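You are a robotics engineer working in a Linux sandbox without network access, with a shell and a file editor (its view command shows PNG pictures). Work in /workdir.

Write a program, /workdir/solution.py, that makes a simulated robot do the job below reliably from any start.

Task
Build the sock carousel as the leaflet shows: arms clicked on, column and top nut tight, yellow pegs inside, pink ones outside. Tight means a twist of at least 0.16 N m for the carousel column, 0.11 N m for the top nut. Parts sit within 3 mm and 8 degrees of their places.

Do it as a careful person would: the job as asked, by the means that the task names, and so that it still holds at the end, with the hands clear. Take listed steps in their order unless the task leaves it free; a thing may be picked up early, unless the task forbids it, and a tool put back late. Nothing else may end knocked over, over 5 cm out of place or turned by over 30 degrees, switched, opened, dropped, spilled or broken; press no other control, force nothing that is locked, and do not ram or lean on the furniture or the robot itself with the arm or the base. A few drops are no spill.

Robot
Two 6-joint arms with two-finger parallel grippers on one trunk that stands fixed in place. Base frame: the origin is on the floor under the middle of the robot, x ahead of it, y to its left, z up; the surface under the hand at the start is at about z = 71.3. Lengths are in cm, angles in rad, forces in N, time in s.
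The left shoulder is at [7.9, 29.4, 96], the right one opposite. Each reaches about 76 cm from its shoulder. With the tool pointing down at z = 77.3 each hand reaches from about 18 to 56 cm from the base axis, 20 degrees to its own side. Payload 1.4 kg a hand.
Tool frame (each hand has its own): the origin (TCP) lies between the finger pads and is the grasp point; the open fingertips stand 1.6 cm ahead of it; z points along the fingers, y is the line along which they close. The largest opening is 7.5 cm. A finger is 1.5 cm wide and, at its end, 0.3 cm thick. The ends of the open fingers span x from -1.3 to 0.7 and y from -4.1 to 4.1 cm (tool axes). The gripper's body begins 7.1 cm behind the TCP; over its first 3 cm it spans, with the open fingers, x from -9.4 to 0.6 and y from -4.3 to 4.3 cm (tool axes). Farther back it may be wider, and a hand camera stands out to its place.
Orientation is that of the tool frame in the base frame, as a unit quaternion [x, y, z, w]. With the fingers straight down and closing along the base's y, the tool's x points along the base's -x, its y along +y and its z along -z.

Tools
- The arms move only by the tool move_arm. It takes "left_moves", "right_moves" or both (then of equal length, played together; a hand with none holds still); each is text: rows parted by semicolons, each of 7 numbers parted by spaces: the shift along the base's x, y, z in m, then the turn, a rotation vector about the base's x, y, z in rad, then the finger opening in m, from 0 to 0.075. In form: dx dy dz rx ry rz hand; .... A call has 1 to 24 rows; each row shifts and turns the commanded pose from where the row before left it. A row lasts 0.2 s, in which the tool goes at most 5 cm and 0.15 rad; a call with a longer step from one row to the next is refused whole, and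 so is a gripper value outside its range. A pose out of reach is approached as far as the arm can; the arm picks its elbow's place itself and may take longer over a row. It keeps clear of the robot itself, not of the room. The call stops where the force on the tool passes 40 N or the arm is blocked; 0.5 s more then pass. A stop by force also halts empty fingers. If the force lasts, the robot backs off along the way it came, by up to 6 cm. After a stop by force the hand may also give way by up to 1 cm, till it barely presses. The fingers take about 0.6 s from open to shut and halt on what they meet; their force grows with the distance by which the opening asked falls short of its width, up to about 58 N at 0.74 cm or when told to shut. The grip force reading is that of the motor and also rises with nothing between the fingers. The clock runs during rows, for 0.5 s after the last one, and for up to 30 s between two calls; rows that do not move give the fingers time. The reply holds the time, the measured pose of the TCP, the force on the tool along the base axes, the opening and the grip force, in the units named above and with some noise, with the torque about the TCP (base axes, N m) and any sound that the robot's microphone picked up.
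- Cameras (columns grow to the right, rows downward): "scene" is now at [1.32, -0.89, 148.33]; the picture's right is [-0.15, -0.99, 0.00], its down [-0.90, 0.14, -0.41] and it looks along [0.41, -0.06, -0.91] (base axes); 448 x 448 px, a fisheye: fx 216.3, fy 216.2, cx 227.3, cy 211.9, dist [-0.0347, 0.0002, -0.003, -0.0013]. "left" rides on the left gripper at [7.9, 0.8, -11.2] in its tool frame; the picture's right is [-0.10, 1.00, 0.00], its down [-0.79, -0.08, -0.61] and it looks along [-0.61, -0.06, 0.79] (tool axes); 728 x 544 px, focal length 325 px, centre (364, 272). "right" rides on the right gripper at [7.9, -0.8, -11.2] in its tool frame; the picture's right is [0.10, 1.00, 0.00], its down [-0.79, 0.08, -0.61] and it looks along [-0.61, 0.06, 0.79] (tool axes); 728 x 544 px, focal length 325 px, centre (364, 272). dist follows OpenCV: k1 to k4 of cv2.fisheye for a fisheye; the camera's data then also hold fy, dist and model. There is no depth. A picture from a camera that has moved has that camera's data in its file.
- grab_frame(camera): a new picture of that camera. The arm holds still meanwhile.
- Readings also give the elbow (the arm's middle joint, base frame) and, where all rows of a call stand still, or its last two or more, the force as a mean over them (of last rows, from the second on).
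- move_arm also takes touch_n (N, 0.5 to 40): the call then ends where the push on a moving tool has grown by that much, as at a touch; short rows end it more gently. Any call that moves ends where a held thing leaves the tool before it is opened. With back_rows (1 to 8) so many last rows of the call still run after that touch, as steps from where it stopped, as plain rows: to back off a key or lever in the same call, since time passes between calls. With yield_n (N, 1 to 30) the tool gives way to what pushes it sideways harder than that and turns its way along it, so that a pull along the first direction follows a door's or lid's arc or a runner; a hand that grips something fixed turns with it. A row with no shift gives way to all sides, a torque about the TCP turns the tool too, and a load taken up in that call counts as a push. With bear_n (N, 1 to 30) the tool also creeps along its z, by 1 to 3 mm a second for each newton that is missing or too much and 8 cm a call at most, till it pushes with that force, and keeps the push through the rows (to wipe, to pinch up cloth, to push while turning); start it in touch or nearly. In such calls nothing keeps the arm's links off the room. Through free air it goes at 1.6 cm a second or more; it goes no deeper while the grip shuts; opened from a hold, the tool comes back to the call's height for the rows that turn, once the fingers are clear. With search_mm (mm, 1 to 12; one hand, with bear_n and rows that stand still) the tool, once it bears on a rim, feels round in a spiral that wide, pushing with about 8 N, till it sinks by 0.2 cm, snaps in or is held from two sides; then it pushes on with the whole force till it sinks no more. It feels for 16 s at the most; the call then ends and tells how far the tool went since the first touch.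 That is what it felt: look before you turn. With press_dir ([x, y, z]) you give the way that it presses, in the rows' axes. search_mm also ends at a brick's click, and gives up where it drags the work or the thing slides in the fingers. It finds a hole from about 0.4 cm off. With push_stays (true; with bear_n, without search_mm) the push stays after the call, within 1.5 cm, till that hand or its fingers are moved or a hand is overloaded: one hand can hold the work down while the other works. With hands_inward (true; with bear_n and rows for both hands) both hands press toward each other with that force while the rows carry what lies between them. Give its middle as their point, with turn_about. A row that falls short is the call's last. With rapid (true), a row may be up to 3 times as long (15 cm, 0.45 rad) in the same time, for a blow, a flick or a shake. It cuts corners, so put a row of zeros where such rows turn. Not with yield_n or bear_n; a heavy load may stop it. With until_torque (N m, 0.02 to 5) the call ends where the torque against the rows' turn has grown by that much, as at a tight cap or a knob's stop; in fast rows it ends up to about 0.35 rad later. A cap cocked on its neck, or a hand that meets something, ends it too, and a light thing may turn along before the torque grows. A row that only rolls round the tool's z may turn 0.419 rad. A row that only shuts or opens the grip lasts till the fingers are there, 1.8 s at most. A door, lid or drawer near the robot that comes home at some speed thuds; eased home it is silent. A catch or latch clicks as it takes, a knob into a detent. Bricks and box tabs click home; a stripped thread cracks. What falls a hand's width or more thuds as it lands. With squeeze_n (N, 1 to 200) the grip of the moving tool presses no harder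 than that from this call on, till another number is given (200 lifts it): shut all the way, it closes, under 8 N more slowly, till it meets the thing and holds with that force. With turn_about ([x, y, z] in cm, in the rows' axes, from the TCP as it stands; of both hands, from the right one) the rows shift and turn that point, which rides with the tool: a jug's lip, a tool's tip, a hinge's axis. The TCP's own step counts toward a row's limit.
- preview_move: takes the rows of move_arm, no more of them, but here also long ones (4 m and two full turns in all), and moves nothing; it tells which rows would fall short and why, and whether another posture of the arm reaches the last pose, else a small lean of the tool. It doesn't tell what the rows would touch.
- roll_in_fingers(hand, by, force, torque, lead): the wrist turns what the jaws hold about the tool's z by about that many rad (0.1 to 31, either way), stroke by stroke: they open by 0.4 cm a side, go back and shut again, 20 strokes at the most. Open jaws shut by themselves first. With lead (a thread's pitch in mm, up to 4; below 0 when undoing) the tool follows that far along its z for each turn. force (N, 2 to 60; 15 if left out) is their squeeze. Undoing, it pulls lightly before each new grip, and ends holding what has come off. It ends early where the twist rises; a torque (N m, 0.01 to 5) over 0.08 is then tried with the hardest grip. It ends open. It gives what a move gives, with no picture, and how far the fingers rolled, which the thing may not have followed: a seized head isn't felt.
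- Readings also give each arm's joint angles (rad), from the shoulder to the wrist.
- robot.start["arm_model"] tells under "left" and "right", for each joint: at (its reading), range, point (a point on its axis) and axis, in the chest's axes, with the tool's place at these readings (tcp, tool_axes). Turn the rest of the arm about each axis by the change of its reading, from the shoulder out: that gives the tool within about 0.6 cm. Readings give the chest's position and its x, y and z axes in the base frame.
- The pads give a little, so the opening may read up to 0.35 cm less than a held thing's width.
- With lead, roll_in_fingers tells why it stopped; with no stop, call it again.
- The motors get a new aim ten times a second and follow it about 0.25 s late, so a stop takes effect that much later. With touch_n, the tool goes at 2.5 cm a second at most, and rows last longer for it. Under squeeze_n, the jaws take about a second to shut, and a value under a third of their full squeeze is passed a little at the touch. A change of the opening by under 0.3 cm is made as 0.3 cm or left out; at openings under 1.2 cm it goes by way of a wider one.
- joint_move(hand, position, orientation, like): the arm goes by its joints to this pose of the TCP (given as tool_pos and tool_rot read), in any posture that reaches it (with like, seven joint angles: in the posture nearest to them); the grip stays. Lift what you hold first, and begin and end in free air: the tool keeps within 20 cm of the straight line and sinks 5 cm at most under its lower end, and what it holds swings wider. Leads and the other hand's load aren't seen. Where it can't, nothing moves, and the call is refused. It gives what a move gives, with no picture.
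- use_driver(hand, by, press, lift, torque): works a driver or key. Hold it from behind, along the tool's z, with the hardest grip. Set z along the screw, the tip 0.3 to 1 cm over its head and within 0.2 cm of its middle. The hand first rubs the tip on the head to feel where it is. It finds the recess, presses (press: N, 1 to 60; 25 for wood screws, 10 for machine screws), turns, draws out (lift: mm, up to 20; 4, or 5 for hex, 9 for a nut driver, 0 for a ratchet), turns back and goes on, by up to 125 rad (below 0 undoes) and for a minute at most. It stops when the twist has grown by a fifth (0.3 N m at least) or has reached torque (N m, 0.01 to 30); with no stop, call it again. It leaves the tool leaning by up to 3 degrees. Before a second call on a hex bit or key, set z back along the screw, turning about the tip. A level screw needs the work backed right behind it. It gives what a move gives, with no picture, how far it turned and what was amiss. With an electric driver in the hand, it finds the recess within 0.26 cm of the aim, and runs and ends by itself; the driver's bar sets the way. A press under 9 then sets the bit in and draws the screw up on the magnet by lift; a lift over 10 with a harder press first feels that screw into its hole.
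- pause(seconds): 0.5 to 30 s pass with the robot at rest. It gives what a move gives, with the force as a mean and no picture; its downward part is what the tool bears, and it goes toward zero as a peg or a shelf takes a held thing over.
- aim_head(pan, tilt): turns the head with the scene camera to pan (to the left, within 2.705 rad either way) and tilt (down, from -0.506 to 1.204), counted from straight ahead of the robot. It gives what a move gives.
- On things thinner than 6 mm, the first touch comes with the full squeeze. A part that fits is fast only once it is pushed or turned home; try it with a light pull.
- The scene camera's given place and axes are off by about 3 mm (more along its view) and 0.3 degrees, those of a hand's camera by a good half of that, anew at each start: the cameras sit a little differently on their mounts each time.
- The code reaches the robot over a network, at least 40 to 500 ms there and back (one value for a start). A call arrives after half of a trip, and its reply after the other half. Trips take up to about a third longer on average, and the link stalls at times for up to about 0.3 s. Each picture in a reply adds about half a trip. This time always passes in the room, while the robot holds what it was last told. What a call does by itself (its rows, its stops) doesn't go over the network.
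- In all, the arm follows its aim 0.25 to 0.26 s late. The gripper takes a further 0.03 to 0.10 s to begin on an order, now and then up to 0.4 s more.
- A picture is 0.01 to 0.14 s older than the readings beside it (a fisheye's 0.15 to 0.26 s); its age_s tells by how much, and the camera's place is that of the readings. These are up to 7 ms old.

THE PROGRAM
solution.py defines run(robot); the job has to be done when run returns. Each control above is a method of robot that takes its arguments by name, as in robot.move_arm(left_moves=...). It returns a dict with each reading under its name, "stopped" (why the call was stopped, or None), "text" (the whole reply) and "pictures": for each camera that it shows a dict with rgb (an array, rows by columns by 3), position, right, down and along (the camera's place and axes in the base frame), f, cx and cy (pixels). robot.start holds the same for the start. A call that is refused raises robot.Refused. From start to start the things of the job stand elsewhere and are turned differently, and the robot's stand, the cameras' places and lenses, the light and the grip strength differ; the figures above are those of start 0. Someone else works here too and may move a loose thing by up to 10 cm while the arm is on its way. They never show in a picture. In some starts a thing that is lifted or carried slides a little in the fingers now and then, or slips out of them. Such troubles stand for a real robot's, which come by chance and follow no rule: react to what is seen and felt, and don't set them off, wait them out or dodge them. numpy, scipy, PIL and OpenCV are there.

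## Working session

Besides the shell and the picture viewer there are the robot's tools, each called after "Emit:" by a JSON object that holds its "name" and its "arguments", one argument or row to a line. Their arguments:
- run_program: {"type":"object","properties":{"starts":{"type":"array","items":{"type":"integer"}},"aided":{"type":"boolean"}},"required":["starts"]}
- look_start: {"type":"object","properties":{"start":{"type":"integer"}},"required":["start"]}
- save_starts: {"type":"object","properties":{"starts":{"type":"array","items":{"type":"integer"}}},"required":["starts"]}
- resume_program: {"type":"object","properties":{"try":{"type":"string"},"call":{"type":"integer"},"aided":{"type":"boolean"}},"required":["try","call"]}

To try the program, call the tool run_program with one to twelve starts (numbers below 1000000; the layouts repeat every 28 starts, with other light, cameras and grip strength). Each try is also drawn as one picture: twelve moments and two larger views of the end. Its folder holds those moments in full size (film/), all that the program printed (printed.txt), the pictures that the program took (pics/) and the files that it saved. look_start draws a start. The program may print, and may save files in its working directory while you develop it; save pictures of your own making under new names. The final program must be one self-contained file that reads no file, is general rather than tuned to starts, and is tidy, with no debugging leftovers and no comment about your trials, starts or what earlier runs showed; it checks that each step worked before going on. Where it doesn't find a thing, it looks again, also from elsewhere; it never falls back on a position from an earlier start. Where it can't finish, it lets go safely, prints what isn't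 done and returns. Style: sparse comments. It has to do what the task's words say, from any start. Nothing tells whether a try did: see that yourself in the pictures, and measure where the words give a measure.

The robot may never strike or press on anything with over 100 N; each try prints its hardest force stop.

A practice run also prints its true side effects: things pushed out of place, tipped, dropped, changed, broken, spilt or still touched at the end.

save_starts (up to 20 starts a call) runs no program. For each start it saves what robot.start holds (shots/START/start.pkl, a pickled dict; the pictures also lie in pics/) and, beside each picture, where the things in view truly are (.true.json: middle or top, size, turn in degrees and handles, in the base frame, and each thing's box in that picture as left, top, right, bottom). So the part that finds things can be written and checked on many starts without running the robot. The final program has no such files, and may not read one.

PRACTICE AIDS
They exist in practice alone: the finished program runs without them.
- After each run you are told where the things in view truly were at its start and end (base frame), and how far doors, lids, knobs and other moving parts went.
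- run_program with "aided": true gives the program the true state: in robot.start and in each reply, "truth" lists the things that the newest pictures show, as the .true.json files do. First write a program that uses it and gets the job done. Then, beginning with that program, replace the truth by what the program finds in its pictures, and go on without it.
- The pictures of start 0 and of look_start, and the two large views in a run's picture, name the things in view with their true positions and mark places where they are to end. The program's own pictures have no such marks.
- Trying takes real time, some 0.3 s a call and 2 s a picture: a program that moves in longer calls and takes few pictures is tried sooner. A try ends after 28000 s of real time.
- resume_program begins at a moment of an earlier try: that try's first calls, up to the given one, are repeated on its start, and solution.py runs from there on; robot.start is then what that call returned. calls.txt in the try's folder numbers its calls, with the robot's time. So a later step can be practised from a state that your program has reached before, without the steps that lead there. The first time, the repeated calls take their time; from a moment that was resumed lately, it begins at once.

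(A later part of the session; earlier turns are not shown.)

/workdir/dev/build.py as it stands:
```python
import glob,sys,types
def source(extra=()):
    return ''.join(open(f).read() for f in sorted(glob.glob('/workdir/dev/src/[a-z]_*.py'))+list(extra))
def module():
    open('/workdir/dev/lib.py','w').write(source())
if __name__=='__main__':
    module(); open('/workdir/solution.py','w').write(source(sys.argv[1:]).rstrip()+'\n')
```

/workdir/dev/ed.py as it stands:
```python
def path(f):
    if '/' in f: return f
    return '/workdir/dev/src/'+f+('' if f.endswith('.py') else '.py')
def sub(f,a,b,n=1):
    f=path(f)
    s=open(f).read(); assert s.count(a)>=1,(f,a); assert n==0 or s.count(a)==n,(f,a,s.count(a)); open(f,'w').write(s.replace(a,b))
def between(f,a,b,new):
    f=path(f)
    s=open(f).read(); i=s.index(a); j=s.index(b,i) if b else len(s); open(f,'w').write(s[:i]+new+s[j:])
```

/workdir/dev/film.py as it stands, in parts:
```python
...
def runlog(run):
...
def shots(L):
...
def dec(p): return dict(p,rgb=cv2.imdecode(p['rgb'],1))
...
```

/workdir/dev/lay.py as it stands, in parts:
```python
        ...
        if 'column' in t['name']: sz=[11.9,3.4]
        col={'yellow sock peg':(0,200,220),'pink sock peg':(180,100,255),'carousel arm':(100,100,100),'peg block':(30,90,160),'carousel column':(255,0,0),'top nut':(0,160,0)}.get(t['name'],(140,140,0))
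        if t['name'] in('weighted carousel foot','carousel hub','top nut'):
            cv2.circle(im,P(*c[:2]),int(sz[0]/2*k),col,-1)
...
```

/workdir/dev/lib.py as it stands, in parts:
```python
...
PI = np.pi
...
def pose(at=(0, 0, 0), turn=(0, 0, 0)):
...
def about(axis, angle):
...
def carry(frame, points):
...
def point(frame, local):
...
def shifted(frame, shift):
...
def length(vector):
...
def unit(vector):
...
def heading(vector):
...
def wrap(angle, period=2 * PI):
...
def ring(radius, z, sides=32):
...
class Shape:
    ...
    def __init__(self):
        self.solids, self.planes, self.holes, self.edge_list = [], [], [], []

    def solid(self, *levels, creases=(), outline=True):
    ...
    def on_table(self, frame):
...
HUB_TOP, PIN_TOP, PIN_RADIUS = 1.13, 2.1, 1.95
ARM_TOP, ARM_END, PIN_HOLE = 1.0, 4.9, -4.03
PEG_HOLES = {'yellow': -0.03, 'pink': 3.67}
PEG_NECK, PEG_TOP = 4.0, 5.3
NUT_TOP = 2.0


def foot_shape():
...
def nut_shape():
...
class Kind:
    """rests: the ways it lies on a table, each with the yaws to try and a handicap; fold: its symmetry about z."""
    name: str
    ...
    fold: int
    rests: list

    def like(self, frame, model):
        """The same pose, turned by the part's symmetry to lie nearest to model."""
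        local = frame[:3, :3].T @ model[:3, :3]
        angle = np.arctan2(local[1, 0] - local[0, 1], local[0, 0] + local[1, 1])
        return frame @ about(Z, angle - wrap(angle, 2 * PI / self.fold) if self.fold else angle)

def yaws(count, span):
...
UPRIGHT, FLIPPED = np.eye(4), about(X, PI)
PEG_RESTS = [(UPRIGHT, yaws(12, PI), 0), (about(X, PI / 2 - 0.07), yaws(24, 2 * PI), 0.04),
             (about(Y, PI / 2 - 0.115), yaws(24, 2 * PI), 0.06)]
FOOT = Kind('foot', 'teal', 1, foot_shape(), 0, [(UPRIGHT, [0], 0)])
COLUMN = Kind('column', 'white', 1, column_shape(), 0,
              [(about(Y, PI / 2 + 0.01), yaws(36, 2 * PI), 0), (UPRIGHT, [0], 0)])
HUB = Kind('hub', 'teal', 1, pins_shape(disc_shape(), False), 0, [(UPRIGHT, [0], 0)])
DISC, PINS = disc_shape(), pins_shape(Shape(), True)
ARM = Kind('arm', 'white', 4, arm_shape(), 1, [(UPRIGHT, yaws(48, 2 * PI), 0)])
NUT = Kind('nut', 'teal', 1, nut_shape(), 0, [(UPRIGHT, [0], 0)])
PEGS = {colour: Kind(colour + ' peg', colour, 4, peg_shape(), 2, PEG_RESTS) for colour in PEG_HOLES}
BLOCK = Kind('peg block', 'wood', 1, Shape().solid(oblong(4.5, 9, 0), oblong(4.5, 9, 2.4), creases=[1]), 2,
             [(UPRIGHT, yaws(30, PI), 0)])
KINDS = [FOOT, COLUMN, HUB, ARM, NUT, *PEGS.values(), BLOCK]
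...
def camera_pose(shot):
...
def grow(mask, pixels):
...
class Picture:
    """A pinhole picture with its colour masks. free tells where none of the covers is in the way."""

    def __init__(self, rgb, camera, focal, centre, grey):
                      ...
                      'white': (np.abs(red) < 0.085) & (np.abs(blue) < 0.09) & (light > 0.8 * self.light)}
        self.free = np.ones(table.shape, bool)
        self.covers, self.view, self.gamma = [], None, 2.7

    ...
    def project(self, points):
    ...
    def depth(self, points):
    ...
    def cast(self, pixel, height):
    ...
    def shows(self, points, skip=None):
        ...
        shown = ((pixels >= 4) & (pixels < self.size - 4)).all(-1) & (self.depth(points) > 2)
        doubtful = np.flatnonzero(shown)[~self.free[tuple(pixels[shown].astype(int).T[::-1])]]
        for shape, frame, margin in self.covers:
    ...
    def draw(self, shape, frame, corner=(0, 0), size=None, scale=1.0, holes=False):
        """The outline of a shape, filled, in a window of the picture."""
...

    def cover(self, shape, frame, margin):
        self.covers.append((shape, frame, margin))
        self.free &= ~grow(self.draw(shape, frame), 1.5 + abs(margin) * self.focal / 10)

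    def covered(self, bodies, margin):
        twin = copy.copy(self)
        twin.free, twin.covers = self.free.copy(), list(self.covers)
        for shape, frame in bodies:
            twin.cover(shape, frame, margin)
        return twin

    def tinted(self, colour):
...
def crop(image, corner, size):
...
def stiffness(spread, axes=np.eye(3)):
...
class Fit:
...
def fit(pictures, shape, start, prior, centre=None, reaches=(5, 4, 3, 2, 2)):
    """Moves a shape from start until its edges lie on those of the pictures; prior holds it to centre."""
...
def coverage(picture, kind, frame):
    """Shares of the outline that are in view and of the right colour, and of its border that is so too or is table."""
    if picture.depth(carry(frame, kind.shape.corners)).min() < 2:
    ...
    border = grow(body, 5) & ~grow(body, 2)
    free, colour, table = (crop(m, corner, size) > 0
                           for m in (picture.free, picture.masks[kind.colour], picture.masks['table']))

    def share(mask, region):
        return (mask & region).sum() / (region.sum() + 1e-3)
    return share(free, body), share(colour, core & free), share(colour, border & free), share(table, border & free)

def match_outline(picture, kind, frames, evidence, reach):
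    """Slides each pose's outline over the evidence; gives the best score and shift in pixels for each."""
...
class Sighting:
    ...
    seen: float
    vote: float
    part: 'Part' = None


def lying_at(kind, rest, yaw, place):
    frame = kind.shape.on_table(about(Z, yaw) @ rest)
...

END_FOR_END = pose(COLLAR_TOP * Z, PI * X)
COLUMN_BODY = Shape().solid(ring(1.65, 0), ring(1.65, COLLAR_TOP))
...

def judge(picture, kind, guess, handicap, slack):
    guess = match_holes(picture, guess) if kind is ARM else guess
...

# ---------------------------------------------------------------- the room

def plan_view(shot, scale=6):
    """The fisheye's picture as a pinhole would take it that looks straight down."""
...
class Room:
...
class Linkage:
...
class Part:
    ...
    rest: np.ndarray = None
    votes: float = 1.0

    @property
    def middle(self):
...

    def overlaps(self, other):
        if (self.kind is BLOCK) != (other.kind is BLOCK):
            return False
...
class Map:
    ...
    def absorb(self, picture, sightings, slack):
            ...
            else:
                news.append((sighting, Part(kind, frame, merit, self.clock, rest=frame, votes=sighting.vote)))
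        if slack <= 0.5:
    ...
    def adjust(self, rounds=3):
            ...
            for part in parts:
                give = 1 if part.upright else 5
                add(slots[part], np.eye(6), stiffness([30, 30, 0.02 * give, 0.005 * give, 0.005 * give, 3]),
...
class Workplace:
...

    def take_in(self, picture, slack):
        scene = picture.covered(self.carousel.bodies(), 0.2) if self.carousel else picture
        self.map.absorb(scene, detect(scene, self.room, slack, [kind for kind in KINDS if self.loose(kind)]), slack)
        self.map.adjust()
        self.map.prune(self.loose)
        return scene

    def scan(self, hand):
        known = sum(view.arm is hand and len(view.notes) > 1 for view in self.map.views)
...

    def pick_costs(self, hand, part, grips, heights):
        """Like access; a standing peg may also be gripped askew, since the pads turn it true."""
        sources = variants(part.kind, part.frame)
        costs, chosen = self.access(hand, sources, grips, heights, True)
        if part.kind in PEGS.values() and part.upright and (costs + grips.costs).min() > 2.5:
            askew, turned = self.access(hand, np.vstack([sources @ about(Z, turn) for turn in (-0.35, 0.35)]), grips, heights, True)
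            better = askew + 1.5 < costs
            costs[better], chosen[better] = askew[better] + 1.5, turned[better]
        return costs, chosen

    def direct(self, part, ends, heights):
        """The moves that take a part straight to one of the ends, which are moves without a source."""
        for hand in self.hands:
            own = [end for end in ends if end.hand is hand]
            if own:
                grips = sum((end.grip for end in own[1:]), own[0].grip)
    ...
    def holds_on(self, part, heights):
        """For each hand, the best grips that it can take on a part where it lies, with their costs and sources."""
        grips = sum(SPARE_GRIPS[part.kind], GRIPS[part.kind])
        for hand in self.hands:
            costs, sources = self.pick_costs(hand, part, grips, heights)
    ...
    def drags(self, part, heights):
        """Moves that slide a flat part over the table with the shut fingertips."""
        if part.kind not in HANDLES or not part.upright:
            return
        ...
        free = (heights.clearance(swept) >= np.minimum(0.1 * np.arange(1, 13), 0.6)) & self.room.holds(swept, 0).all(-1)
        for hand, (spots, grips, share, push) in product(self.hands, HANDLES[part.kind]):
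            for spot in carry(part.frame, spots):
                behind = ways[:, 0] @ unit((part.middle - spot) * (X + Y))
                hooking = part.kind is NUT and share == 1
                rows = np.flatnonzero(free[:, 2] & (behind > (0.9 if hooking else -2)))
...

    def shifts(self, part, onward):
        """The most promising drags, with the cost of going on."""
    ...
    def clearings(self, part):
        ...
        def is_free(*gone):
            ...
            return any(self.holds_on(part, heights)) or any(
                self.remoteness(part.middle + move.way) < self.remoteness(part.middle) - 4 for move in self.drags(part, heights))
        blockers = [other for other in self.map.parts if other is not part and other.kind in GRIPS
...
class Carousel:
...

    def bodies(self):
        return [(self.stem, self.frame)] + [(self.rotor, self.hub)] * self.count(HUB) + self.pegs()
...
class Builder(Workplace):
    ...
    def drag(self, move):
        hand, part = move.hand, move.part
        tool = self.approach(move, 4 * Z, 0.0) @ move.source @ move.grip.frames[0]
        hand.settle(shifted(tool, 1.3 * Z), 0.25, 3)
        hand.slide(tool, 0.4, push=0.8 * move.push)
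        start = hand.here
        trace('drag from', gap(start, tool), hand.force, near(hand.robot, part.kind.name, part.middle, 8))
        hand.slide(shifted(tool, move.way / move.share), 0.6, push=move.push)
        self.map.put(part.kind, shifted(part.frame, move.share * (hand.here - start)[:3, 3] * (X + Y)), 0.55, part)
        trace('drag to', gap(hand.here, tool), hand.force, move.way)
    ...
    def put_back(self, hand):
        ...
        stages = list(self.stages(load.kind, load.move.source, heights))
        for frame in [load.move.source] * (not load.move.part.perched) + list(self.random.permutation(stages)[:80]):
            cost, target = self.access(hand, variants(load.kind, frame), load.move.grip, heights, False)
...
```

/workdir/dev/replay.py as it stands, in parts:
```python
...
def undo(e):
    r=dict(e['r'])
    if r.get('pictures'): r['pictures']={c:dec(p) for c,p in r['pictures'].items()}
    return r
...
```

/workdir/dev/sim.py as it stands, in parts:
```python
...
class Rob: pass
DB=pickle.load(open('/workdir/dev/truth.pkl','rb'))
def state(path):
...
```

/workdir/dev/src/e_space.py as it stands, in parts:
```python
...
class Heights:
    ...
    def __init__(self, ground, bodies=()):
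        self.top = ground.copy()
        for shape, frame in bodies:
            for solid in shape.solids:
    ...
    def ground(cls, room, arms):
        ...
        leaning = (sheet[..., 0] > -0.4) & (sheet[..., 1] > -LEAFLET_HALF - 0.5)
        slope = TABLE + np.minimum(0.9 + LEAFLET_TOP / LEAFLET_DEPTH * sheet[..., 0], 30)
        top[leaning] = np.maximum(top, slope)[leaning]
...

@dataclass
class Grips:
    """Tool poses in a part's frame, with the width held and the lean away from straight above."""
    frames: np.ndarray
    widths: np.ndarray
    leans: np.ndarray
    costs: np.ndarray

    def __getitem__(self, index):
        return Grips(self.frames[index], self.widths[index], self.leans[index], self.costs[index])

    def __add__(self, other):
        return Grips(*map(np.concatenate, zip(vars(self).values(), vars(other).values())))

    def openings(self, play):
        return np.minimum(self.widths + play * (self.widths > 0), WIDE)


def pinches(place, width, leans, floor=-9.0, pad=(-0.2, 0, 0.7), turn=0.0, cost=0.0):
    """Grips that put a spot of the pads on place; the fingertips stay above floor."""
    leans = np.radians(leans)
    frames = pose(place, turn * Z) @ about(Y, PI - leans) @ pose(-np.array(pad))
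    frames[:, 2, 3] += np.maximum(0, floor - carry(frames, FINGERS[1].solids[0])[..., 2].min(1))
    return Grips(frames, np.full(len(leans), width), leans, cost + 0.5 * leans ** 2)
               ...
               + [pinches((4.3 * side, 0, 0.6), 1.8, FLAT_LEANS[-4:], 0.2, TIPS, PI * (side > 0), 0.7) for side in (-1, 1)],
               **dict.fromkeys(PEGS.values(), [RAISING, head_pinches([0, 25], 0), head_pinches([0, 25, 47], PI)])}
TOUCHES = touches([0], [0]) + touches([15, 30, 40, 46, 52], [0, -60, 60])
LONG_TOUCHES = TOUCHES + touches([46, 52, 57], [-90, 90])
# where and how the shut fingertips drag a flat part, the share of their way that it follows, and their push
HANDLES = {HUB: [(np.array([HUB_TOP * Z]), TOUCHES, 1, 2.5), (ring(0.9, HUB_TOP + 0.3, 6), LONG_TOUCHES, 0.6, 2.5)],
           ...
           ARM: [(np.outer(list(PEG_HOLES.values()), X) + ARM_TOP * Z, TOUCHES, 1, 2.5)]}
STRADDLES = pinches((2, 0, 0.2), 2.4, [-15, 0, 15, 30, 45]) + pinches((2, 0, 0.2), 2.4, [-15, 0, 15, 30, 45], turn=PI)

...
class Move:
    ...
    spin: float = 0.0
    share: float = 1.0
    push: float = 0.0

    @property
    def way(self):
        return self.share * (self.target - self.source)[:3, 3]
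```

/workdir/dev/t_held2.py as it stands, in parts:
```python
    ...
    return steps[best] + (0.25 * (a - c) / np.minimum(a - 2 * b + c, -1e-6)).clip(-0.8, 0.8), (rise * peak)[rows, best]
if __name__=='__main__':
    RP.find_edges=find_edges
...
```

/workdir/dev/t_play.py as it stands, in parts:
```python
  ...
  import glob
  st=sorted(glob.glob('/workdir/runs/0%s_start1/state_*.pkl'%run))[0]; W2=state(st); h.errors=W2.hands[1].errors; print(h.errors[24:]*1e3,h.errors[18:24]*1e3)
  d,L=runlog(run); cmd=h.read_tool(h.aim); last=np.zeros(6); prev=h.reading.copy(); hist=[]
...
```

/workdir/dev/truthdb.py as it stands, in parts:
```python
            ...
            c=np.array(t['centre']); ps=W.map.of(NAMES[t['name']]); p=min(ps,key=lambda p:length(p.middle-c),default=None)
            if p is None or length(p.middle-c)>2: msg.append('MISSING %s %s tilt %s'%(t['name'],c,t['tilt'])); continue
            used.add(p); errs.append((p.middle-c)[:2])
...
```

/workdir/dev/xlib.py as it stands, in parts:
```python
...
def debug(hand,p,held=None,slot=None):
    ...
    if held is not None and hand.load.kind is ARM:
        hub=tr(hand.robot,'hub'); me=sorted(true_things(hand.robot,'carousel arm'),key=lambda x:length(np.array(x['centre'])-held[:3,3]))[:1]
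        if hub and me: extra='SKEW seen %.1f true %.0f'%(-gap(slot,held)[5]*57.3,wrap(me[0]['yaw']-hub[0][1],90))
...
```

```bash
cd /workdir && cat > /tmp/p.py <<'E'
from replay import *
for run in ('50','51.0','51.2','51.4','51.6','51.8','51.9'):
    d,L=runlog(run); log_=L['log']
    for k,e in enumerate(log_):
        if e['kw'].get('squeeze_n')==200 and 'r' in e:
            h='left' if 'left_moves' in e['kw'] else 'right'; r=e['r']; T=read_pose(r,h)
            def nearest(seq):
                for x in seq:
                    tt=x.get('r',{}).get('truth')
                    if tt and x['kind']=='grab_frame':
                        c=[t for t in tt if 'sock peg' in t['name']]
                        if c: return min(c,key=lambda t:length(np.array(t['centre'])-x_pos(x)))
                        return None
            x_pos=lambda x:T[:3,3]
            b=nearest(log_[k::-1])
            if b and length(np.array(b['centre'])-T[:3,3])<5:
                a=min([t for t in r['truth'] if 'sock peg' in t['name']],key=lambda t:length(np.array(t['centre'])-T[:3,3]))
                off=wrap(b['yaw']-np.degrees(heading(T[:3,1]))-90,180)
                if abs(wrap(off,90))>9: print(run,e['n'],'off %.0f'%off,'turned %.0f'%wrap(a['yaw']-b['yaw'],180),'w',r[h+'_gripper_width'],log_[k+1]['r'][h+'_gripper_width'],b['tilt'])
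E
dev/py /tmp/p.py
```

```text
51.2 643 off -22 turned 20 w 1.32 1.31 0
51.2 680 off -23 turned 19 w 1.3 1.3 0
51.4 268 off -25 turned 0 w 1.72 1.72 0
51.6 323 off 69 turned 0 w 1.7 1.7 0
```

```bash
cd /workdir && cat > /tmp/e.py <<'E'
from ed import *
between('g_job','''    def pick_costs(''','''    def direct(''','''    def pick_costs(self, hand, part, grips, heights):
        """Like access; a standing peg or a lying column may also be gripped askew, since the pads turn it true."""
        sources, levels = variants(part.kind, part.frame), np.round(point(grips.frames, 0.9 * Z)[:, 2]) * (part.kind is COLUMN)
        costs, chosen = self.access(hand, sources, grips, heights, True)
        fees = (1.5, 4) * (part.kind in PEGS.values()) if part.upright else (5, 7) * (part.kind is COLUMN)
        for (turn, fee), level in product(zip((0.35, 0.55), fees), set(levels)):
            if (costs + grips.costs).min() > fee + 1:
                rows, pivot = np.flatnonzero(levels == level), point(part.frame, level * Z)
                frames = np.vstack([pose(pivot, side * turn * Z) @ pose(-pivot) @ sources for side in (-1, 1)])
                askew, turned = self.access(hand, frames, grips[rows], heights, True)
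                better = askew + fee < costs[rows]
                costs[rows[better]], chosen[rows[better]] = askew[better] + fee, turned[better]
        return costs, chosen

''')
sub('g_job','self.remoteness(part.middle) - 4','self.remoteness(part.middle) - 2')
sub('e_space','''[RAISING, head_pinches([0, 25], 0), head_pinches([0, 25, 47], PI)])}''','''[RAISING, head_pinches([0, 25], 0), head_pinches([0, 25, 47], PI)]
                               + [pinches((0, 0, 4.95), width, [59, 63, 66], PEG_NECK, TIPS, turn, 3 + turn)
                                  for width, turn in ((1.38, 0), (1.98, PI / 2))])}''')
E
dev/py /tmp/e.py; dev/simall "[7,15,19,12]" 600
```

```text
7 20s ~ar30:3.1 ~pr-27:7.1 Cl-75:3.2 Hr40:1.0 Al30:2.5 Al*20:2.2 Ar30:2.5 Ar*20:2.6 >nr52:5.5[d69 roll60 way6@-138 yaw147] Nr40:1.0 Yr20:1.3 Yr*30:1.9 Yr*40:2.6 Yr*40:5.6 Pr20:1.3 Pl20:1.3 Pr*40:2.4 Pr*30:4.2 
19 22s ~al10:2.8 ~al10:3.2 Cl60:1.7 Hl30:0.9 Al*20:2.2 Al10:2.3 Al10:2.5 Al-15:2.5 ~yl-27:6.1 ~yl-32:7.5 >nl57:65.2[d75 roll-105 way3@-94 yaw-40] >nr46:5.8[d71 roll-96 way6@99 yaw-87] Nl52:1.3 Yl10:1.2 Yl10:1.3 Yr*30:1.6 s150 Yr*30:3.8 Pl20:1.4 Pr*30:1.6 s120 Pr20:3.4 Pl10:1.9 
15 22s ~pr20:5.8 ~yr-32:6.2 ~cr*130:12.7 Cl-60:1.7 Hl30:0.8 Al*20:2.2 Al10:2.4 Al0:2.7 Al*0:4.1 Nl46:1.1 Yl10:1.3 Yl20:1.4 Yl*0:1.9 Yl10:2.2 Pr20:1.3 Pl10:1.5 Pl10:1.5 s-180 Pr20:3.3 
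12 15s ~pr10:5.6 Cr40:0.8 Hl30:0.8 Al10:2.3 Al20:2.6 Al10:2.9 s60 Ar*30:3.7 Nr40:1.0 Yr20:1.4 Yl*30:1.9 Yr*50:3.5 Pr20:1.3 Pl10:1.4 Pl10:1.5 Pl10:1.6 
     BAD [('yellow peg', 'no hand can take hol', [(array([71.9,  3.7]), 70)])]
```

```bash
cd /workdir && cat > /tmp/e.py <<'E'
from ed import *
sub('e_space','''[RAISING, head_pinches([0, 25], 0), head_pinches([0, 25, 47], PI)]
                               + [pinches((0, 0, 4.95), width, [59, 63, 66], PEG_NECK, TIPS, turn, 3 + turn)
                                  for width, turn in ((1.38, 0), (1.98, PI / 2))])}''','''[RAISING, head_pinches([0, 25], 0), head_pinches([0, 25, 47], PI)])}
PEG_CARRIES = sum((pinches((0, 0, 4.95), width, [59, 63, 66], PEG_NECK, TIPS, turn, 1 + turn / 2)
                   for width, turn in ((1.38, 0), (1.98, PI / 2))), replace(PEG_GRIPS, costs=0.3 * PEG_GRIPS.costs))''')
sub('g_job','''        grips = sum(SPARE_GRIPS[part.kind], GRIPS[part.kind])
''','''        grips = PEG_CARRIES if part.kind in PEGS.values() and part.upright else sum(SPARE_GRIPS[part.kind], GRIPS[part.kind])
''')
E
dev/py /tmp/e.py; cat > /tmp/p.py <<'E'
from sim import *
np.set_printoptions(precision=3)
W=world(12); h=W.hands[1]; H=Heights(W.ground)
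p=max(W.map.of(PEGS['yellow']),key=lambda p:p.middle[0]); r=p.middle-h.shoulder[:3,3]
print(length(r[:2]),heading(r)*57.3,heading(p.frame[:3,0])*57.3,W.room.leaflet[:3,3])
g=PEG_CARRIES[np.arange(-6,0)]
for t in (-.55,-.35,0,.35,.55):
    fr=variants(p.kind,p.frame)@about(Z,t); j=h.joints_for(fr[:,None]@g.frames)
    print(t,h.leeway(j).max(0),H.arm_clearance(h,j,hand_points(3.2)).max(0),H.clearance(carry(fr[:,None]@g.frames,hand_points(3.2))).max(0))
print(list(W.holds_on(p,H)))
E
dev/py /tmp/p.py | cut -c1-200 | head -20
```

```text
74.01688996438584 27.08632912343527 -62.00456700635055 [52.095 18.259 74.   ]
-0.55 [-1. -1. -1. -1. -1. -1.] [0. 0. 0. 0. 0. 0.] [0.6 0.6 0.6 0.6 1.  1. ]
-0.35 [-1. -1. -1. -1. -1. -1.] [0. 0. 0. 0. 0. 0.] [1.  1.  1.  0.3 0.3 0.6]
0 [-1.    -1.    -1.    -1.    -0.051  0.179] [0.  0.  0.  0.  0.  0.1] [1.  1.  1.  0.3 0.1 0.1]
0.35 [-1. -1. -1. -1. -1. -1.] [0. 0. 0. 0. 0. 0.] [1.  2.  2.  0.6 0.3 0.3]
0.55 [-1. -1. -1. -1. -1. -1.] [0. 0. 0. 0. 0. 0.] [1.  1.  1.  0.6 0.6 0.6]
[]
```

```bash
cd /workdir && cat > /tmp/e.py <<'E'
from ed import *
between('e_space','''# where and how the shut fingertips drag''','''STRADDLES''','''# where and how the shut fingertips drag a part, the share of their way that it follows, and their push (slight to hook it)
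HANDLES = {HUB: [(np.array([HUB_TOP * Z]), TOUCHES, 1, 2.5), (ring(0.9, HUB_TOP + 0.3, 6), LONG_TOUCHES, 0.6, 2.5)],
           NUT: [(ring(2.0, NUT_TOP - 0.4, 12), LONG_TOUCHES, 1, 0.8), (ring(0.7, NUT_TOP, 8), LONG_TOUCHES, 0.4, 2.5)],
           ARM: [(np.outer(list(PEG_HOLES.values()), X) + ARM_TOP * Z, TOUCHES, 1, 2.5)],
           **dict.fromkeys(PEGS.values(), [(np.array([PEG_TOP * Z]), replace(FLAT_TOUCHES, costs=FLAT_TOUCHES.costs + 12), 1, 1.5)])}
''')
sub('e_space','''# where and how the shut''','''FLAT_TOUCHES = LONG_TOUCHES + touches([65, 72, 79], [-90, -60, 60, 90])
# where and how the shut''')
sub('g_job',"hooking = part.kind is NUT and share == 1","hooking = push < 1")
sub('g_job',"slide a flat part over the table with the shut fingertips.","slide a part over the table with the shut fingertips; a peg is laid down by that.")
sub('e_space',"np.minimum(0.9 + LEAFLET_TOP","np.minimum(0.7 + LEAFLET_TOP")
E
dev/py /tmp/e.py; dev/simall "[12,19]" 600
```

```text
12 15s ~pr10:5.5 Cr40:0.8 Hl30:0.8 Al10:2.3 Al20:2.6 Al10:2.9 s60 Ar*30:3.7 Nr40:1.0 Yr20:1.4 Yl*30:1.9 Yr*50:3.5 >yr*65:19.8[d74 roll65 way12@-167 yaw-89] Yl*50:3.4 Pr20:1.3 Pl10:1.4 Pl10:1.5 Pl10:1.6 
19 21s ~al10:2.8 ~al10:3.1 Cl60:1.7 Hl30:0.9 Al*20:2.3 Al10:2.3 Al10:2.5 Al-15:2.5 ~yr*50:6.5 ~yr*50:7.3 >nl57:65.2[d75 roll-105 way3@-94 yaw-40] >nr46:5.8[d71 roll-96 way6@99 yaw-87] Nl52:1.3 Yl10:1.4 Yl10:1.6 Yr*30:1.6 s150 Yr*30:3.8 Pl20:1.4 Pr*30:1.6 s120 Pr20:3.4 Pl10:1.9 
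```

```bash
cd /workdir && cat > /tmp/e.py <<'E'
from ed import *
between('e_space','''FLAT_TOUCHES =''','''STRADDLES''','''FLAT_TOUCHES = LONG_TOUCHES + touches([65, 72, 79], [-90, -60, 60, 90])
''')
sub('e_space','''

@dataclass
class Move:''','''

@dataclass
class Handle:
    """Where and how the shut fingertips drag a part, by how much at most, and the share of their way that it follows."""
    spots: np.ndarray
    grips: Grips
    spans: tuple
    share: float = 1.0
    push: float = 2.5
    hooks: bool = False
    cost: float = 3.0


HANDLES = {HUB: [Handle(np.array([HUB_TOP * Z]), TOUCHES, (3, 6, 9, 12)), Handle(ring(0.9, HUB_TOP + 0.3, 6), LONG_TOUCHES, (3,), 0.6)],
           NUT: [Handle(ring(2.0, NUT_TOP - 0.4, 12), LONG_TOUCHES, (3, 6), push=0.8, hooks=True),
                 Handle(ring(0.7, NUT_TOP, 8), LONG_TOUCHES, (3,), 0.4)],
           ARM: [Handle(np.outer(list(PEG_HOLES.values()), X) + ARM_TOP * Z, TOUCHES, (3, 6, 9, 12))],
           **dict.fromkeys(PEGS.values(), [Handle(np.array([PEG_TOP * Z]), FLAT_TOUCHES, (6,), push=1.5, cost=15)])}


@dataclass
class Move:''')
sub('e_space','''    share: float = 1.0
    push: float = 0.0
''','''    handle: Handle = None
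''')
sub('e_space','self.share * (self.target','self.handle.share * (self.target')
between('g_job','''        for hand, (spots, grips, share, push) in''','''    def shifts(''','''        for hand, handle in product(self.hands, HANDLES[part.kind]):
            grips = handle.grips
            for spot in carry(part.frame, handle.spots):
                behind = ways[:, 0] @ unit((part.middle - spot) * (X + Y))
                rows = np.flatnonzero(free[:, 2] & (behind > (0.9 if handle.hooks else -2)))
                if not len(rows) or length((spot - hand.shoulder[:3, 3])[:2]) > 79:
                    continue
                costs, sources = self.access(hand, pose(spot) @ about(Z, yaws(24, 2 * PI)), grips, heights, False)
                for k in np.argsort(costs + grips.costs)[:min(2, np.isfinite(costs).sum())]:
                    joints = hand.joints_for(shifted(sources[k] @ grips.frames[k], ways[rows] - 0.4 * handle.hooks * Z))
                    room = np.minimum.accumulate(heights.arm_clearance(hand, joints, points) * free[rows], 1)
                    for row, step in np.argwhere(room > 0):
                        if step + 1 in handle.spans:
                            cost = handle.cost + costs[k] + grips.costs[k] + 0.3 / (room[row, step] + 0.05)
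                            cost += (1 - handle.share) * (3 - behind[rows[row]] + self.random.random())
                            target = shifted(sources[k], ways[rows[row], step])
                            yield Move(cost, part, hand, grips[[k]], sources[k], target, handle=handle)

''')
sub('h_build','move.way / move.share','move.way / handle.share')
sub('h_build','move.share *','handle.share *')
sub('h_build','move.push','handle.push',2)
sub('h_build','''        hand, part = move.hand, move.part
        tool = self.approach(move, 4''','''        hand, part, handle = move.hand, move.part, move.handle
        tool = self.approach(move, 4''')
E
dev/py /tmp/e.py; cat > /tmp/p.py <<'E'
from replay import *
ims=[]
for run,c in (('37.7',[47.4,-14.7,76.0]),('39.22',[55.8,-16.4,77.2])):
    d,L=runlog(run); c=np.array(c); k=0
    for n,cam,p,e in shots(L):
        if cam=='scene': continue
        p=dec(p); C=camera_pose(p); l=(c-C[:3,3])@C[:3,:3]; u=l[:2]/l[2]*p['f']+[p['cx'],p['cy']]
        if l[2]>5 and 40<u[0]<690 and 20<u[1]<400 and k<8:
            im=crop(p['rgb'][...,::-1],u.astype(int)-60,(120,120)); im=cv2.resize(np.uint8(im),None,fx=3,fy=3,interpolation=cv2.INTER_CUBIC); cv2.putText(im,'%s %d %.0f'%(run,n,l[2]),(3,20),0,.6,(0,255,255),2); ims.append(im); k+=1
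tile(ims,4)
E
dev/py /tmp/p.py
```

```text
(no output)
```

View /workdir/dev/a.png

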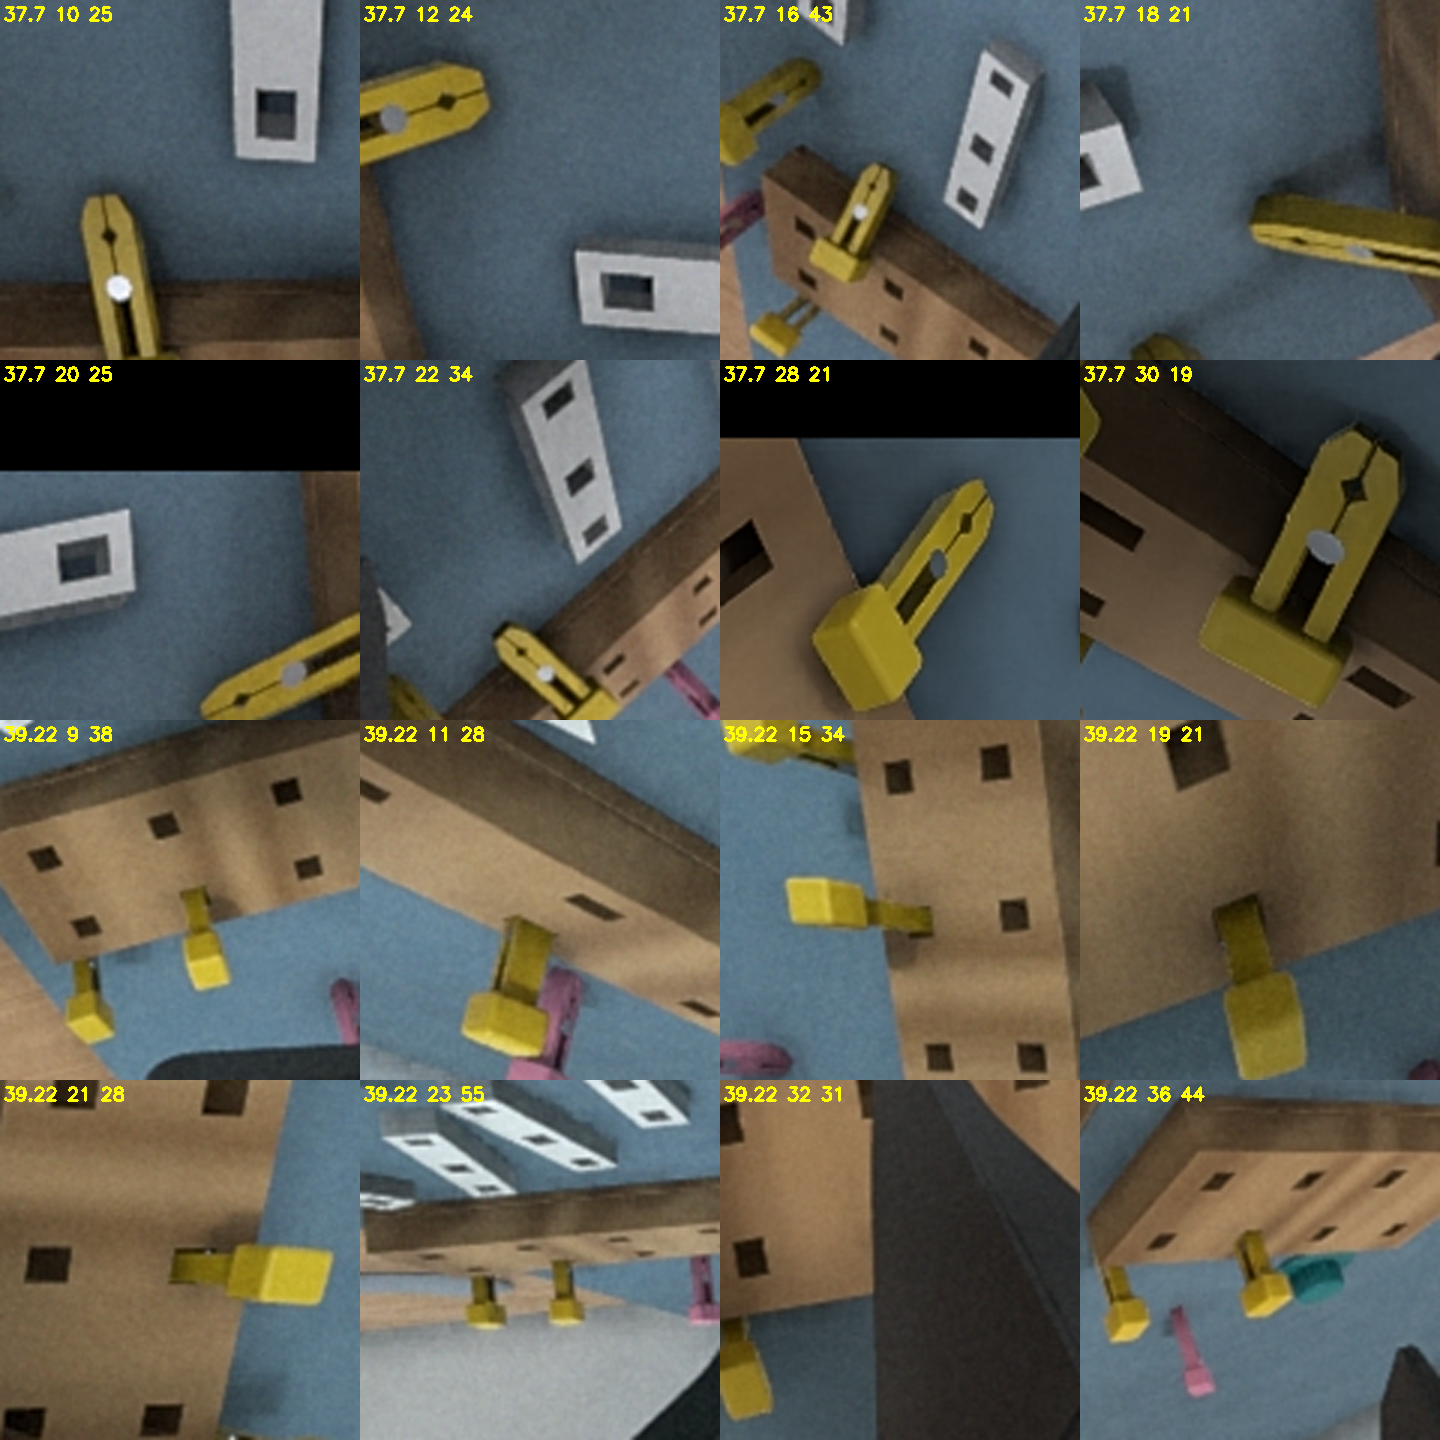

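```bash
cd /workdir && cat > /tmp/p.py <<'E'
from replay import *
for d in sorted(glob.glob('/workdir/runs/0[2-5]*_start*')):
    if not os.path.exists(d+'/log.pkl') or int(d.split('/')[-1][:3]) in (37,38,39): continue
    L=pickle.load(open(d+'/log.pkl','rb'))['log']; last=None; picks=0
    for k,e in enumerate(L):
        r=e.get('r') or {}
        if e['kw'].get('squeeze_n')==200: last=(e['n'],r.get('time_s')); picks+=1
        if 'left the tool' in (r.get('stopped') or ''):
            h='left' if 'left_moves' in e['kw'] else 'right'
            print(d[-11:],e['n'],r['time_s'],'pick',last,picks,r[h+'_tool_pos'],r['stopped'][:30],r.get('heard'))
    if picks>5: print(d[-11:],'picks',picks)
E
dev/py /tmp/p.py
```

```text
/030_start1 271 415.4 pick (269, 411.6) 1 [29.8, -7.83, 87.24] stopped in row 5 (right hand): None
/032_start1 517 814.6 pick (433, 626.2) 1 [38.32, 4.69, 89.18] stopped in row 11 (left hand): None
/050_start3 picks 9
/051_start0 236 406.7 pick (208, 370.2) 8 [71.2, 10.34, 90.93] stopped in row 5 (left hand):  None
/051_start0 picks 9
/051_start2 picks 18
/051_start4 picks 21
/051_start6 picks 11
/051_start8 picks 18
/051_start9 picks 19
```

```bash
cd /workdir && cat > /tmp/e.py <<'E'
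from ed import *
sub('b_shapes','''        self.solids, self.planes, self.holes, self.edge_list = [], [], [], []
''','''        self.solids, self.planes, self.holes, self.edge_list, self.colour = [], [], [], [], None
''')
sub('b_shapes','''    """rests: the ways it lies on a table, each with the yaws to try and a handicap; fold: its symmetry about z."""''','''    """fold: its symmetry about z. rests: the ways it lies on a table, each with the yaws to try and a handicap.
    perches: rough tilts in which it may lie on, or lean against, something else."""''')
sub('b_shapes','''    rests: list

''','''    rests: list
    perches: np.ndarray = ()

    def __post_init__(self):
        self.shape.colour = self.colour

''')
sub('b_shapes',"(UPRIGHT, [0], 0)])\nHUB","(UPRIGHT, [0], 0)], about(Y, [1.33, 1.58, 1.83]))\nHUB")
sub('b_shapes',"False), 0, [(UPRIGHT, [0], 0)])","False), 0, [(UPRIGHT, [0], 0)], [UPRIGHT])")
sub('b_shapes',"yaws(48, 2 * PI), 0)])","yaws(48, 2 * PI), 0)], about(Y, [-0.22, 0, 0.22]))")
sub('b_shapes',"nut_shape(), 0, [(UPRIGHT, [0], 0)])","nut_shape(), 0, [(UPRIGHT, [0], 0)], [UPRIGHT])")
sub('b_shapes',"2, PEG_RESTS) for","2, PEG_RESTS, PEG_PERCHES) for")
sub('b_shapes',"FOOT = Kind(","PEG_PERCHES = [about(axis, tilt) for axis in (X, Y) for tilt in (0.4, 0.8, 1.15, 1.5, 1.9)]\nFOOT = Kind(")
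sub('b_shapes',"NUT_TOP = 2.0\n","NUT_TOP = 2.0\nBLOCK_FLOOR = 0.6\n")
# picture
sub('c_vision','''free tells where none of the covers is in the way."""''','''clear lies outside the outlines of all its covers; free also has what
    shows in front of them by its other colour."""''')
sub('c_vision','''        self.free = np.ones(table.shape, bool)
''','''        self.free = self.clear = np.ones(table.shape, bool)
''')
sub('c_vision','[~self.free[tuple(','[~self.clear[tuple(')
between('c_vision','''    def cover(self''','''        for shape, frame in bodies:''','''    def cover(self, shape, frame, margin):
        outside = ~grow(self.draw(shape, frame), 1.5 + abs(margin) * self.focal / 10)
        self.covers, self.clear = self.covers + [(shape, frame, margin)], self.clear & outside
        for colour in ('yellow', 'pink', 'teal', 'white'):
            if shape.colour not in (None, colour):
                outside = outside | self.masks[colour]
        self.free = self.free & outside

    def covered(self, bodies, margin):
        twin = copy.copy(self)
''')
sub('c_vision','''    vote: float
    part: 'Part' = None''','''    vote: float
    perched: bool
    part: 'Part' = None''')
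between('c_vision','''def lying_at(''','''END_FOR_END =''','''def lying_at(kind, rest, yaw, place, lift=0.0):
    frame = kind.shape.on_table(about(Z, yaw) @ rest)
    return shifted(frame, (place - point(frame, kind.shape.middle)) * (X + Y) + lift * Z)


def in_block(picture, place):
    return any(shape is BLOCK.shape and (np.abs(point(inverse(frame), place)) < shape.corners.max(0) - 0.6)[:2].all()
               for shape, frame, _ in picture.covers)


def guesses(picture, kind, evidence, pixel, reach, area, perched):
    every_yaw = max((turns for _, turns, _ in kind.rests), key=len)
    for rest, turns, handicap in [(tilt, every_yaw, 0.12) for tilt in kind.perches] if perched else kind.rests:
        height = point(kind.shape.on_table(rest), kind.shape.middle)[2]
        lift = max(0, TABLE + 2.4 - height) if perched else 0
        if rest is UPRIGHT and kind in PEGS.values() and in_block(picture, picture.cast(pixel, height + 1.6)):
            lift = BLOCK_FLOOR
        place = picture.cast(pixel, height + lift)
        if not kind.shape.radius + 1 < picture.depth(place) < (40 if perched else 150):
            continue
        first = lying_at(kind, rest, 0, place, lift)
        if not 0.3 < area / (picture.draw(kind.shape, first).sum() + 1) < 6:
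            continue
        frames = pose(place) @ about(Z, np.array(turns)) @ pose(-place) @ first
        found = match_outline(picture, kind, frames, evidence, reach)
        best = np.argmax([score for score, _ in found])
        if found[best][0] > 0.35:
            frame = lying_at(kind, rest, turns[best], picture.cast(pixel + found[best][1], height + lift), lift)
            yield frame, handicap
            if kind is COLUMN and len(turns) > 1:
                yield lying_at(kind, rest, turns[best] + PI, point(frame @ END_FOR_END, kind.shape.middle), lift), handicap


''')
between('c_vision','''def judge(''','''

# ---------------------------------------------------------------- the room''','''def judge(picture, kind, guess, handicap, slack, perched=False):
    """Fits and scores a guess; one that is perched may take any height and tilt."""
    guess, give = match_holes(picture, guess) if kind is ARM else guess, slack + 2 * perched
    prior = stiffness([1 + perched, 1 + perched, 0.03 + give, *[0.005 + give / 12] * 2, 0.3])
    result = fit([picture], kind.shape, guess, prior, reaches=(7, 6) * perched + (5, 4, 3, 2, 2))
    seen, inside, outside, ground = coverage(picture, kind, result.frame)
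    score = (inside - outside + result.met) / 2 - handicap - max(0, 0.25 - ground) * 2 - max(0, 0.7 - seen)
    score -= 0.03 * ((result.frame[2, 3] - guess[2, 3]) / (0.1 + give)) ** 2
    score -= 0.2 * perched * max(0, TABLE - 0.5 - carry(result.frame, kind.shape.corners)[:, 2].min())
    vote = 0.0
    if kind is COLUMN and guess[2, 2] < 0.5:
        vote = spindle_sign(picture, result.frame) - spindle_sign(picture, result.frame @ END_FOR_END)
    middle = point(result.frame, kind.shape.middle)
    place = picture.cast(picture.project(middle), point(guess, kind.shape.middle)[2])
    frame = about(Z, gap(result.frame, guess)[5]) @ guess
    frame = result.frame if perched else shifted(frame, place - point(frame, kind.shape.middle))
    return Sighting(kind, frame, result, score + 0.1 * min(vote, 0), seen, vote, perched)


def detect(picture, room, slack, kinds, strays):
    """The parts that rest on the table in a picture whose camera is known to within slack; strays may also be perched."""
    sightings = []
    for colour in dict.fromkeys(kind.colour for kind in kinds):
        mask = picture.masks[colour] & picture.free
        if colour == 'white':
            mask &= ~picture.draw(LEAFLET, room.leaflet)
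        mask = grow(grow(grow(mask, 1), -2), 1)
        evidence = np.float32(mask) + 0.45 * (~picture.free | picture.masks['pink'] | picture.masks['yellow']) * ~mask
        evidence = cv2.GaussianBlur(np.float32(evidence), (0, 0), 0.7)
        for _ in range(3):
            count, labels, boxes, centres = cv2.connectedComponentsWithStats(np.uint8(mask))
            for k in range(1, count):
                area, blob, options = boxes[k, 4], labels == k, []
                if area < 50 or not room.holds(picture.cast(centres[k], TABLE + 1), -1.5 - 2 * slack):
                    continue
                for perched, kind in [(False, kind) for kind in kinds] + [(True, kind) for kind in strays]:
                    if kind.colour == colour and not (perched and any(option.score > 0.8 for option in options)):
                        options += [judge(picture, kind, guess, handicap, slack, perched) for guess, handicap
                                    in guesses(picture, kind, evidence, centres[k], boxes[k, 2:4].max() / 2, area, perched)]
                best = max((one for one in options if not one.perched or min(one.seen, one.fit.met) > 0.72),
                           key=lambda option: option.score, default=None)
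                if best and best.score > 0.5 and room.holds(best.frame[:3, 3], -0.5 - 2 * slack):
                    sightings.append(best)
                    taken = grow(picture.draw(best.kind.shape, best.fit.frame), 3)
                    evidence[taken] = np.minimum(evidence[taken], 0.3)
                    blob &= taken
                mask &= ~blob
            mask = grow(grow(mask, -2), 2)
    return sightings
''')
sub('c_vision','''    free, colour, table = (crop(m, corner, size) > 0
                           for m in (picture.free, picture.masks[kind.colour], picture.masks['table']))
''','''    free, colour, table, props = (crop(mask, corner, size) > 0 for mask in
                                  (picture.free, picture.masks[kind.colour], picture.masks['table'], picture.props))
''')
sub('c_vision','''share(table, border & free)''','''share(table | props, border & (free | props))''')
sub('c_vision','that is so too or is table.','that is so too or is known ground.')
sub('c_vision','''        self.free = self.clear = np.ones(table.shape, bool)
''','''        self.free = self.clear = np.ones(table.shape, bool)
        self.props = ~self.free
''')
sub('c_vision','''        self.free = self.free & outside
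''','''        self.free, self.props = self.free & outside, self.props | ~outside if shape.colour else self.props
''')
sub('c_vision','''shows in front of them by its other colour."""''','''shows in front of them by its other colour; props is where a known part is seen."""''')
# map
between('d_arm','''    @property
    def perched''','''    def overlaps''','')
sub('d_arm','''    votes: float = 1.0
''','''    votes: float = 1.0
    perched: bool = False
''')
sub('d_arm',"votes=sighting.vote)","votes=sighting.vote, perched=sighting.perched)")
sub('d_arm',"give = 1 if part.upright else 5","give = 50 if part.perched else 1 if part.upright else 5")
sub('d_arm',"if (self.kind is BLOCK) != (other.kind is BLOCK):","if self.kind.colour != other.kind.colour and (BLOCK in (self.kind, other.kind) or self.perched or other.perched):")
between('g_job','''    def take_in(''','''        self.map.adjust()''','''    def take_in(self, picture, slack):
        scene = picture.covered(self.carousel.pieces() if self.carousel else [], 0.2)
        behind = scene.covered([(BLOCK.shape, block.frame) for block in self.map.sure(BLOCK) if slack < 1], 0)
        kinds = [kind for kind in KINDS[:-1] if self.loose(kind)]
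        strays = [kind for kind in kinds if slack < 0.5
                  and sum(part.merit > 0.75 and not part.perched for part in self.map.of(kind)) < self.loose(kind)]
        self.map.absorb(scene, detect(behind, self.room, slack, kinds, strays) + detect(scene, self.room, slack, [BLOCK], []), slack)
''')
sub('h_build','''    def bodies(self):''','''    def pieces(self):
        return [(FOOT.shape, self.frame)] + [(kind.shape, self.slot(kind, index)) for kind, index in self.filled]

    def bodies(self):''')
sub('h_build',"[load.move.source] * (not load.move.part.perched)","[load.move.source] * (not load.move.part.perched)")
sub('g_job',"if part.kind not in HANDLES or not part.upright:","if part.kind not in HANDLES or not part.upright or part.perched:")
E
dev/py /tmp/e.py; grep -n "\.free\b" dev/src/*.py | grep -v c_vision; grep -n "def about" -A3 dev/src/a_geom.py
cat > dev/resurvey.py <<'E'
"""dev/py dev/resurvey.py 'starts' : the survey's pictures through the present code"""
from replay import *
DB=pickle.load(open('/workdir/dev/truth.pkl','rb'))
NAMES={'weighted carousel foot':FOOT,'carousel hub':HUB,'carousel arm':ARM,'yellow sock peg':PEGS['yellow'],'pink sock peg':PEGS['pink'],'carousel column':COLUMN,'top nut':NUT,'peg block':BLOCK}
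def resurvey(s,loud=False):
    run='%d.%d'%(37 if s<10 else 38 if s<19 else 39,s); d,L=runlog(run)
    W=replay(run,glob.glob(d+'/state_*')[0]); W.carousel=None; W.map=Map(W.room,W.hands)
    for h in W.hands: h.errors=USUAL_ERRORS.copy()
    for e in L['log']:
        if 'r' not in e: continue
        r=undo(e)
        if e['kind']!='grab_frame':
            for h in W.hands: h.note(r)
            continue
        c=e['kw']['camera']; shot=r['pictures'][c]
        class R: grab_frame=staticmethod(lambda camera: r)
        if c=='scene': W.robot=R; W.take_in(W.overview(),0.3)
        else: h=W.hands[c=='right']; h.robot=R; W.scan(h)
        if loud: print(e['n'],[(p.kind.name[0],p.middle.round(1),int(np.degrees(np.arccos(min(1,p.frame[2,2])))),round(p.merit,2),p.looks) for p in W.map.parts if p.perched or abs(p.frame[2,3]-74.6)<0.2 and p.upright])
    return W
def score(W,things):
    out=[]; left=list(W.map.parts); worst=0
    for t in things:
        if t['name'] in NAMES:
            k=NAMES[t['name']]; p=min([p for p in left if p.kind is k],key=lambda p:length(p.middle-t['centre']),default=None)
            if p is None or length(p.middle-t['centre'])>3: out.append('MISSING %s %s'%(k.name,t['centre'])); continue
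            left.remove(p); tilt=np.degrees(np.arccos(min(1,p.frame[2,2]))); worst=max(worst,length(p.middle-t['centre']))
            if abs(tilt-t['tilt'])>6 or p.perched or p.merit<0.6 or not p.looks or abs(p.middle[2]-t['centre'][2])>0.3: out.append('%s %s tilt %.0f/%d merit %.2f looks %d%s'%(k.name,p.middle-t['centre'],tilt,t['tilt'],p.merit,p.looks,' perched'*p.perched))
    return 'worst %.2f '%worst+'; '.join(out+['EXTRA %s %s %.2f'%(p.kind.name,p.middle,p.merit) for p in left])
if __name__=='__main__':
    for s in eval(sys.argv[1]):
        t=time.time(); W=resurvey(s,len(sys.argv)>2); print(s,'%.0fs'%(time.time()-t),score(W,DB[s]['things']),flush=True)
E
dev/py dev/resurvey.py "[7]" v > /tmp/r1 2>&1 & dev/py dev/resurvey.py "[22]" v > /tmp/r2 2>&1; wait; cut -c1-200 /tmp/r1 /tmp/r2
```

```text
dev/src/d_arm.py:262:        shown = body & picture.free
dev/src/g_job.py:156:        colour = cv2.blur(np.float32(plan.masks[kind.colour] & plan.free & ~plan.draw(LEAFLET, self.room.leaflet)), (17, 17))
36:def about(axis, angle):
37-    return pose(turn=np.multiply.outer(angle, axis))
38-
39-
6 []
7 []
10 []
12 []
14 []
16 []
18 []
20 [('y', array([ 47.3, -14.8,  76.1]), 49, np.float64(0.81), 1)]
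22 [('y', array([ 47.3, -14.8,  76.1]), 50, np.float64(0.81), 2)]
24 [('y', array([ 47.3, -14.8,  76.1]), 50, np.float64(0.81), 2)]
28 [('y', array([ 47.2, -14.9,  76. ]), 50, np.float64(0.81), 2)]
30 [('y', array([ 47.2, -14.9,  76.1]), 50, np.float64(0.81), 2)]
32 [('y', array([ 47.1, -14.9,  76.1]), 50, np.float64(0.81), 2)]
34 [('y', array([ 47.1, -14.9,  76.1]), 50, np.float64(0.81), 2)]
37 [('y', array([ 47.1, -14.9,  76.1]), 50, np.float64(0.81), 2)]
39 [('y', array([ 47.1, -14.8,  76.1]), 50, np.float64(0.81), 2)]
42 [('y', array([ 47.1, -14.8,  76. ]), 47, np.float64(0.81), 3)]
44 [('y', array([ 47.1, -14.9,  76. ]), 47, np.float64(0.81), 3)]
7 20s worst 0.51 yellow peg [-0.35 -0.15  0.  ] tilt 48/47 merit 0.81 looks 3 perched
6 []
7 []
9 []
11 []
13 []
15 []
17 []
19 []
21 []
23 []
28 []
30 []
32 []
34 []
36 []
38 []
40 []
42 []
44 []
48 []
53 []
57 []
61 []
22 28s worst 1.02 yellow peg [ 0.85 -0.21 -0.52] tilt 0/0 merit 0.85 looks 6
```

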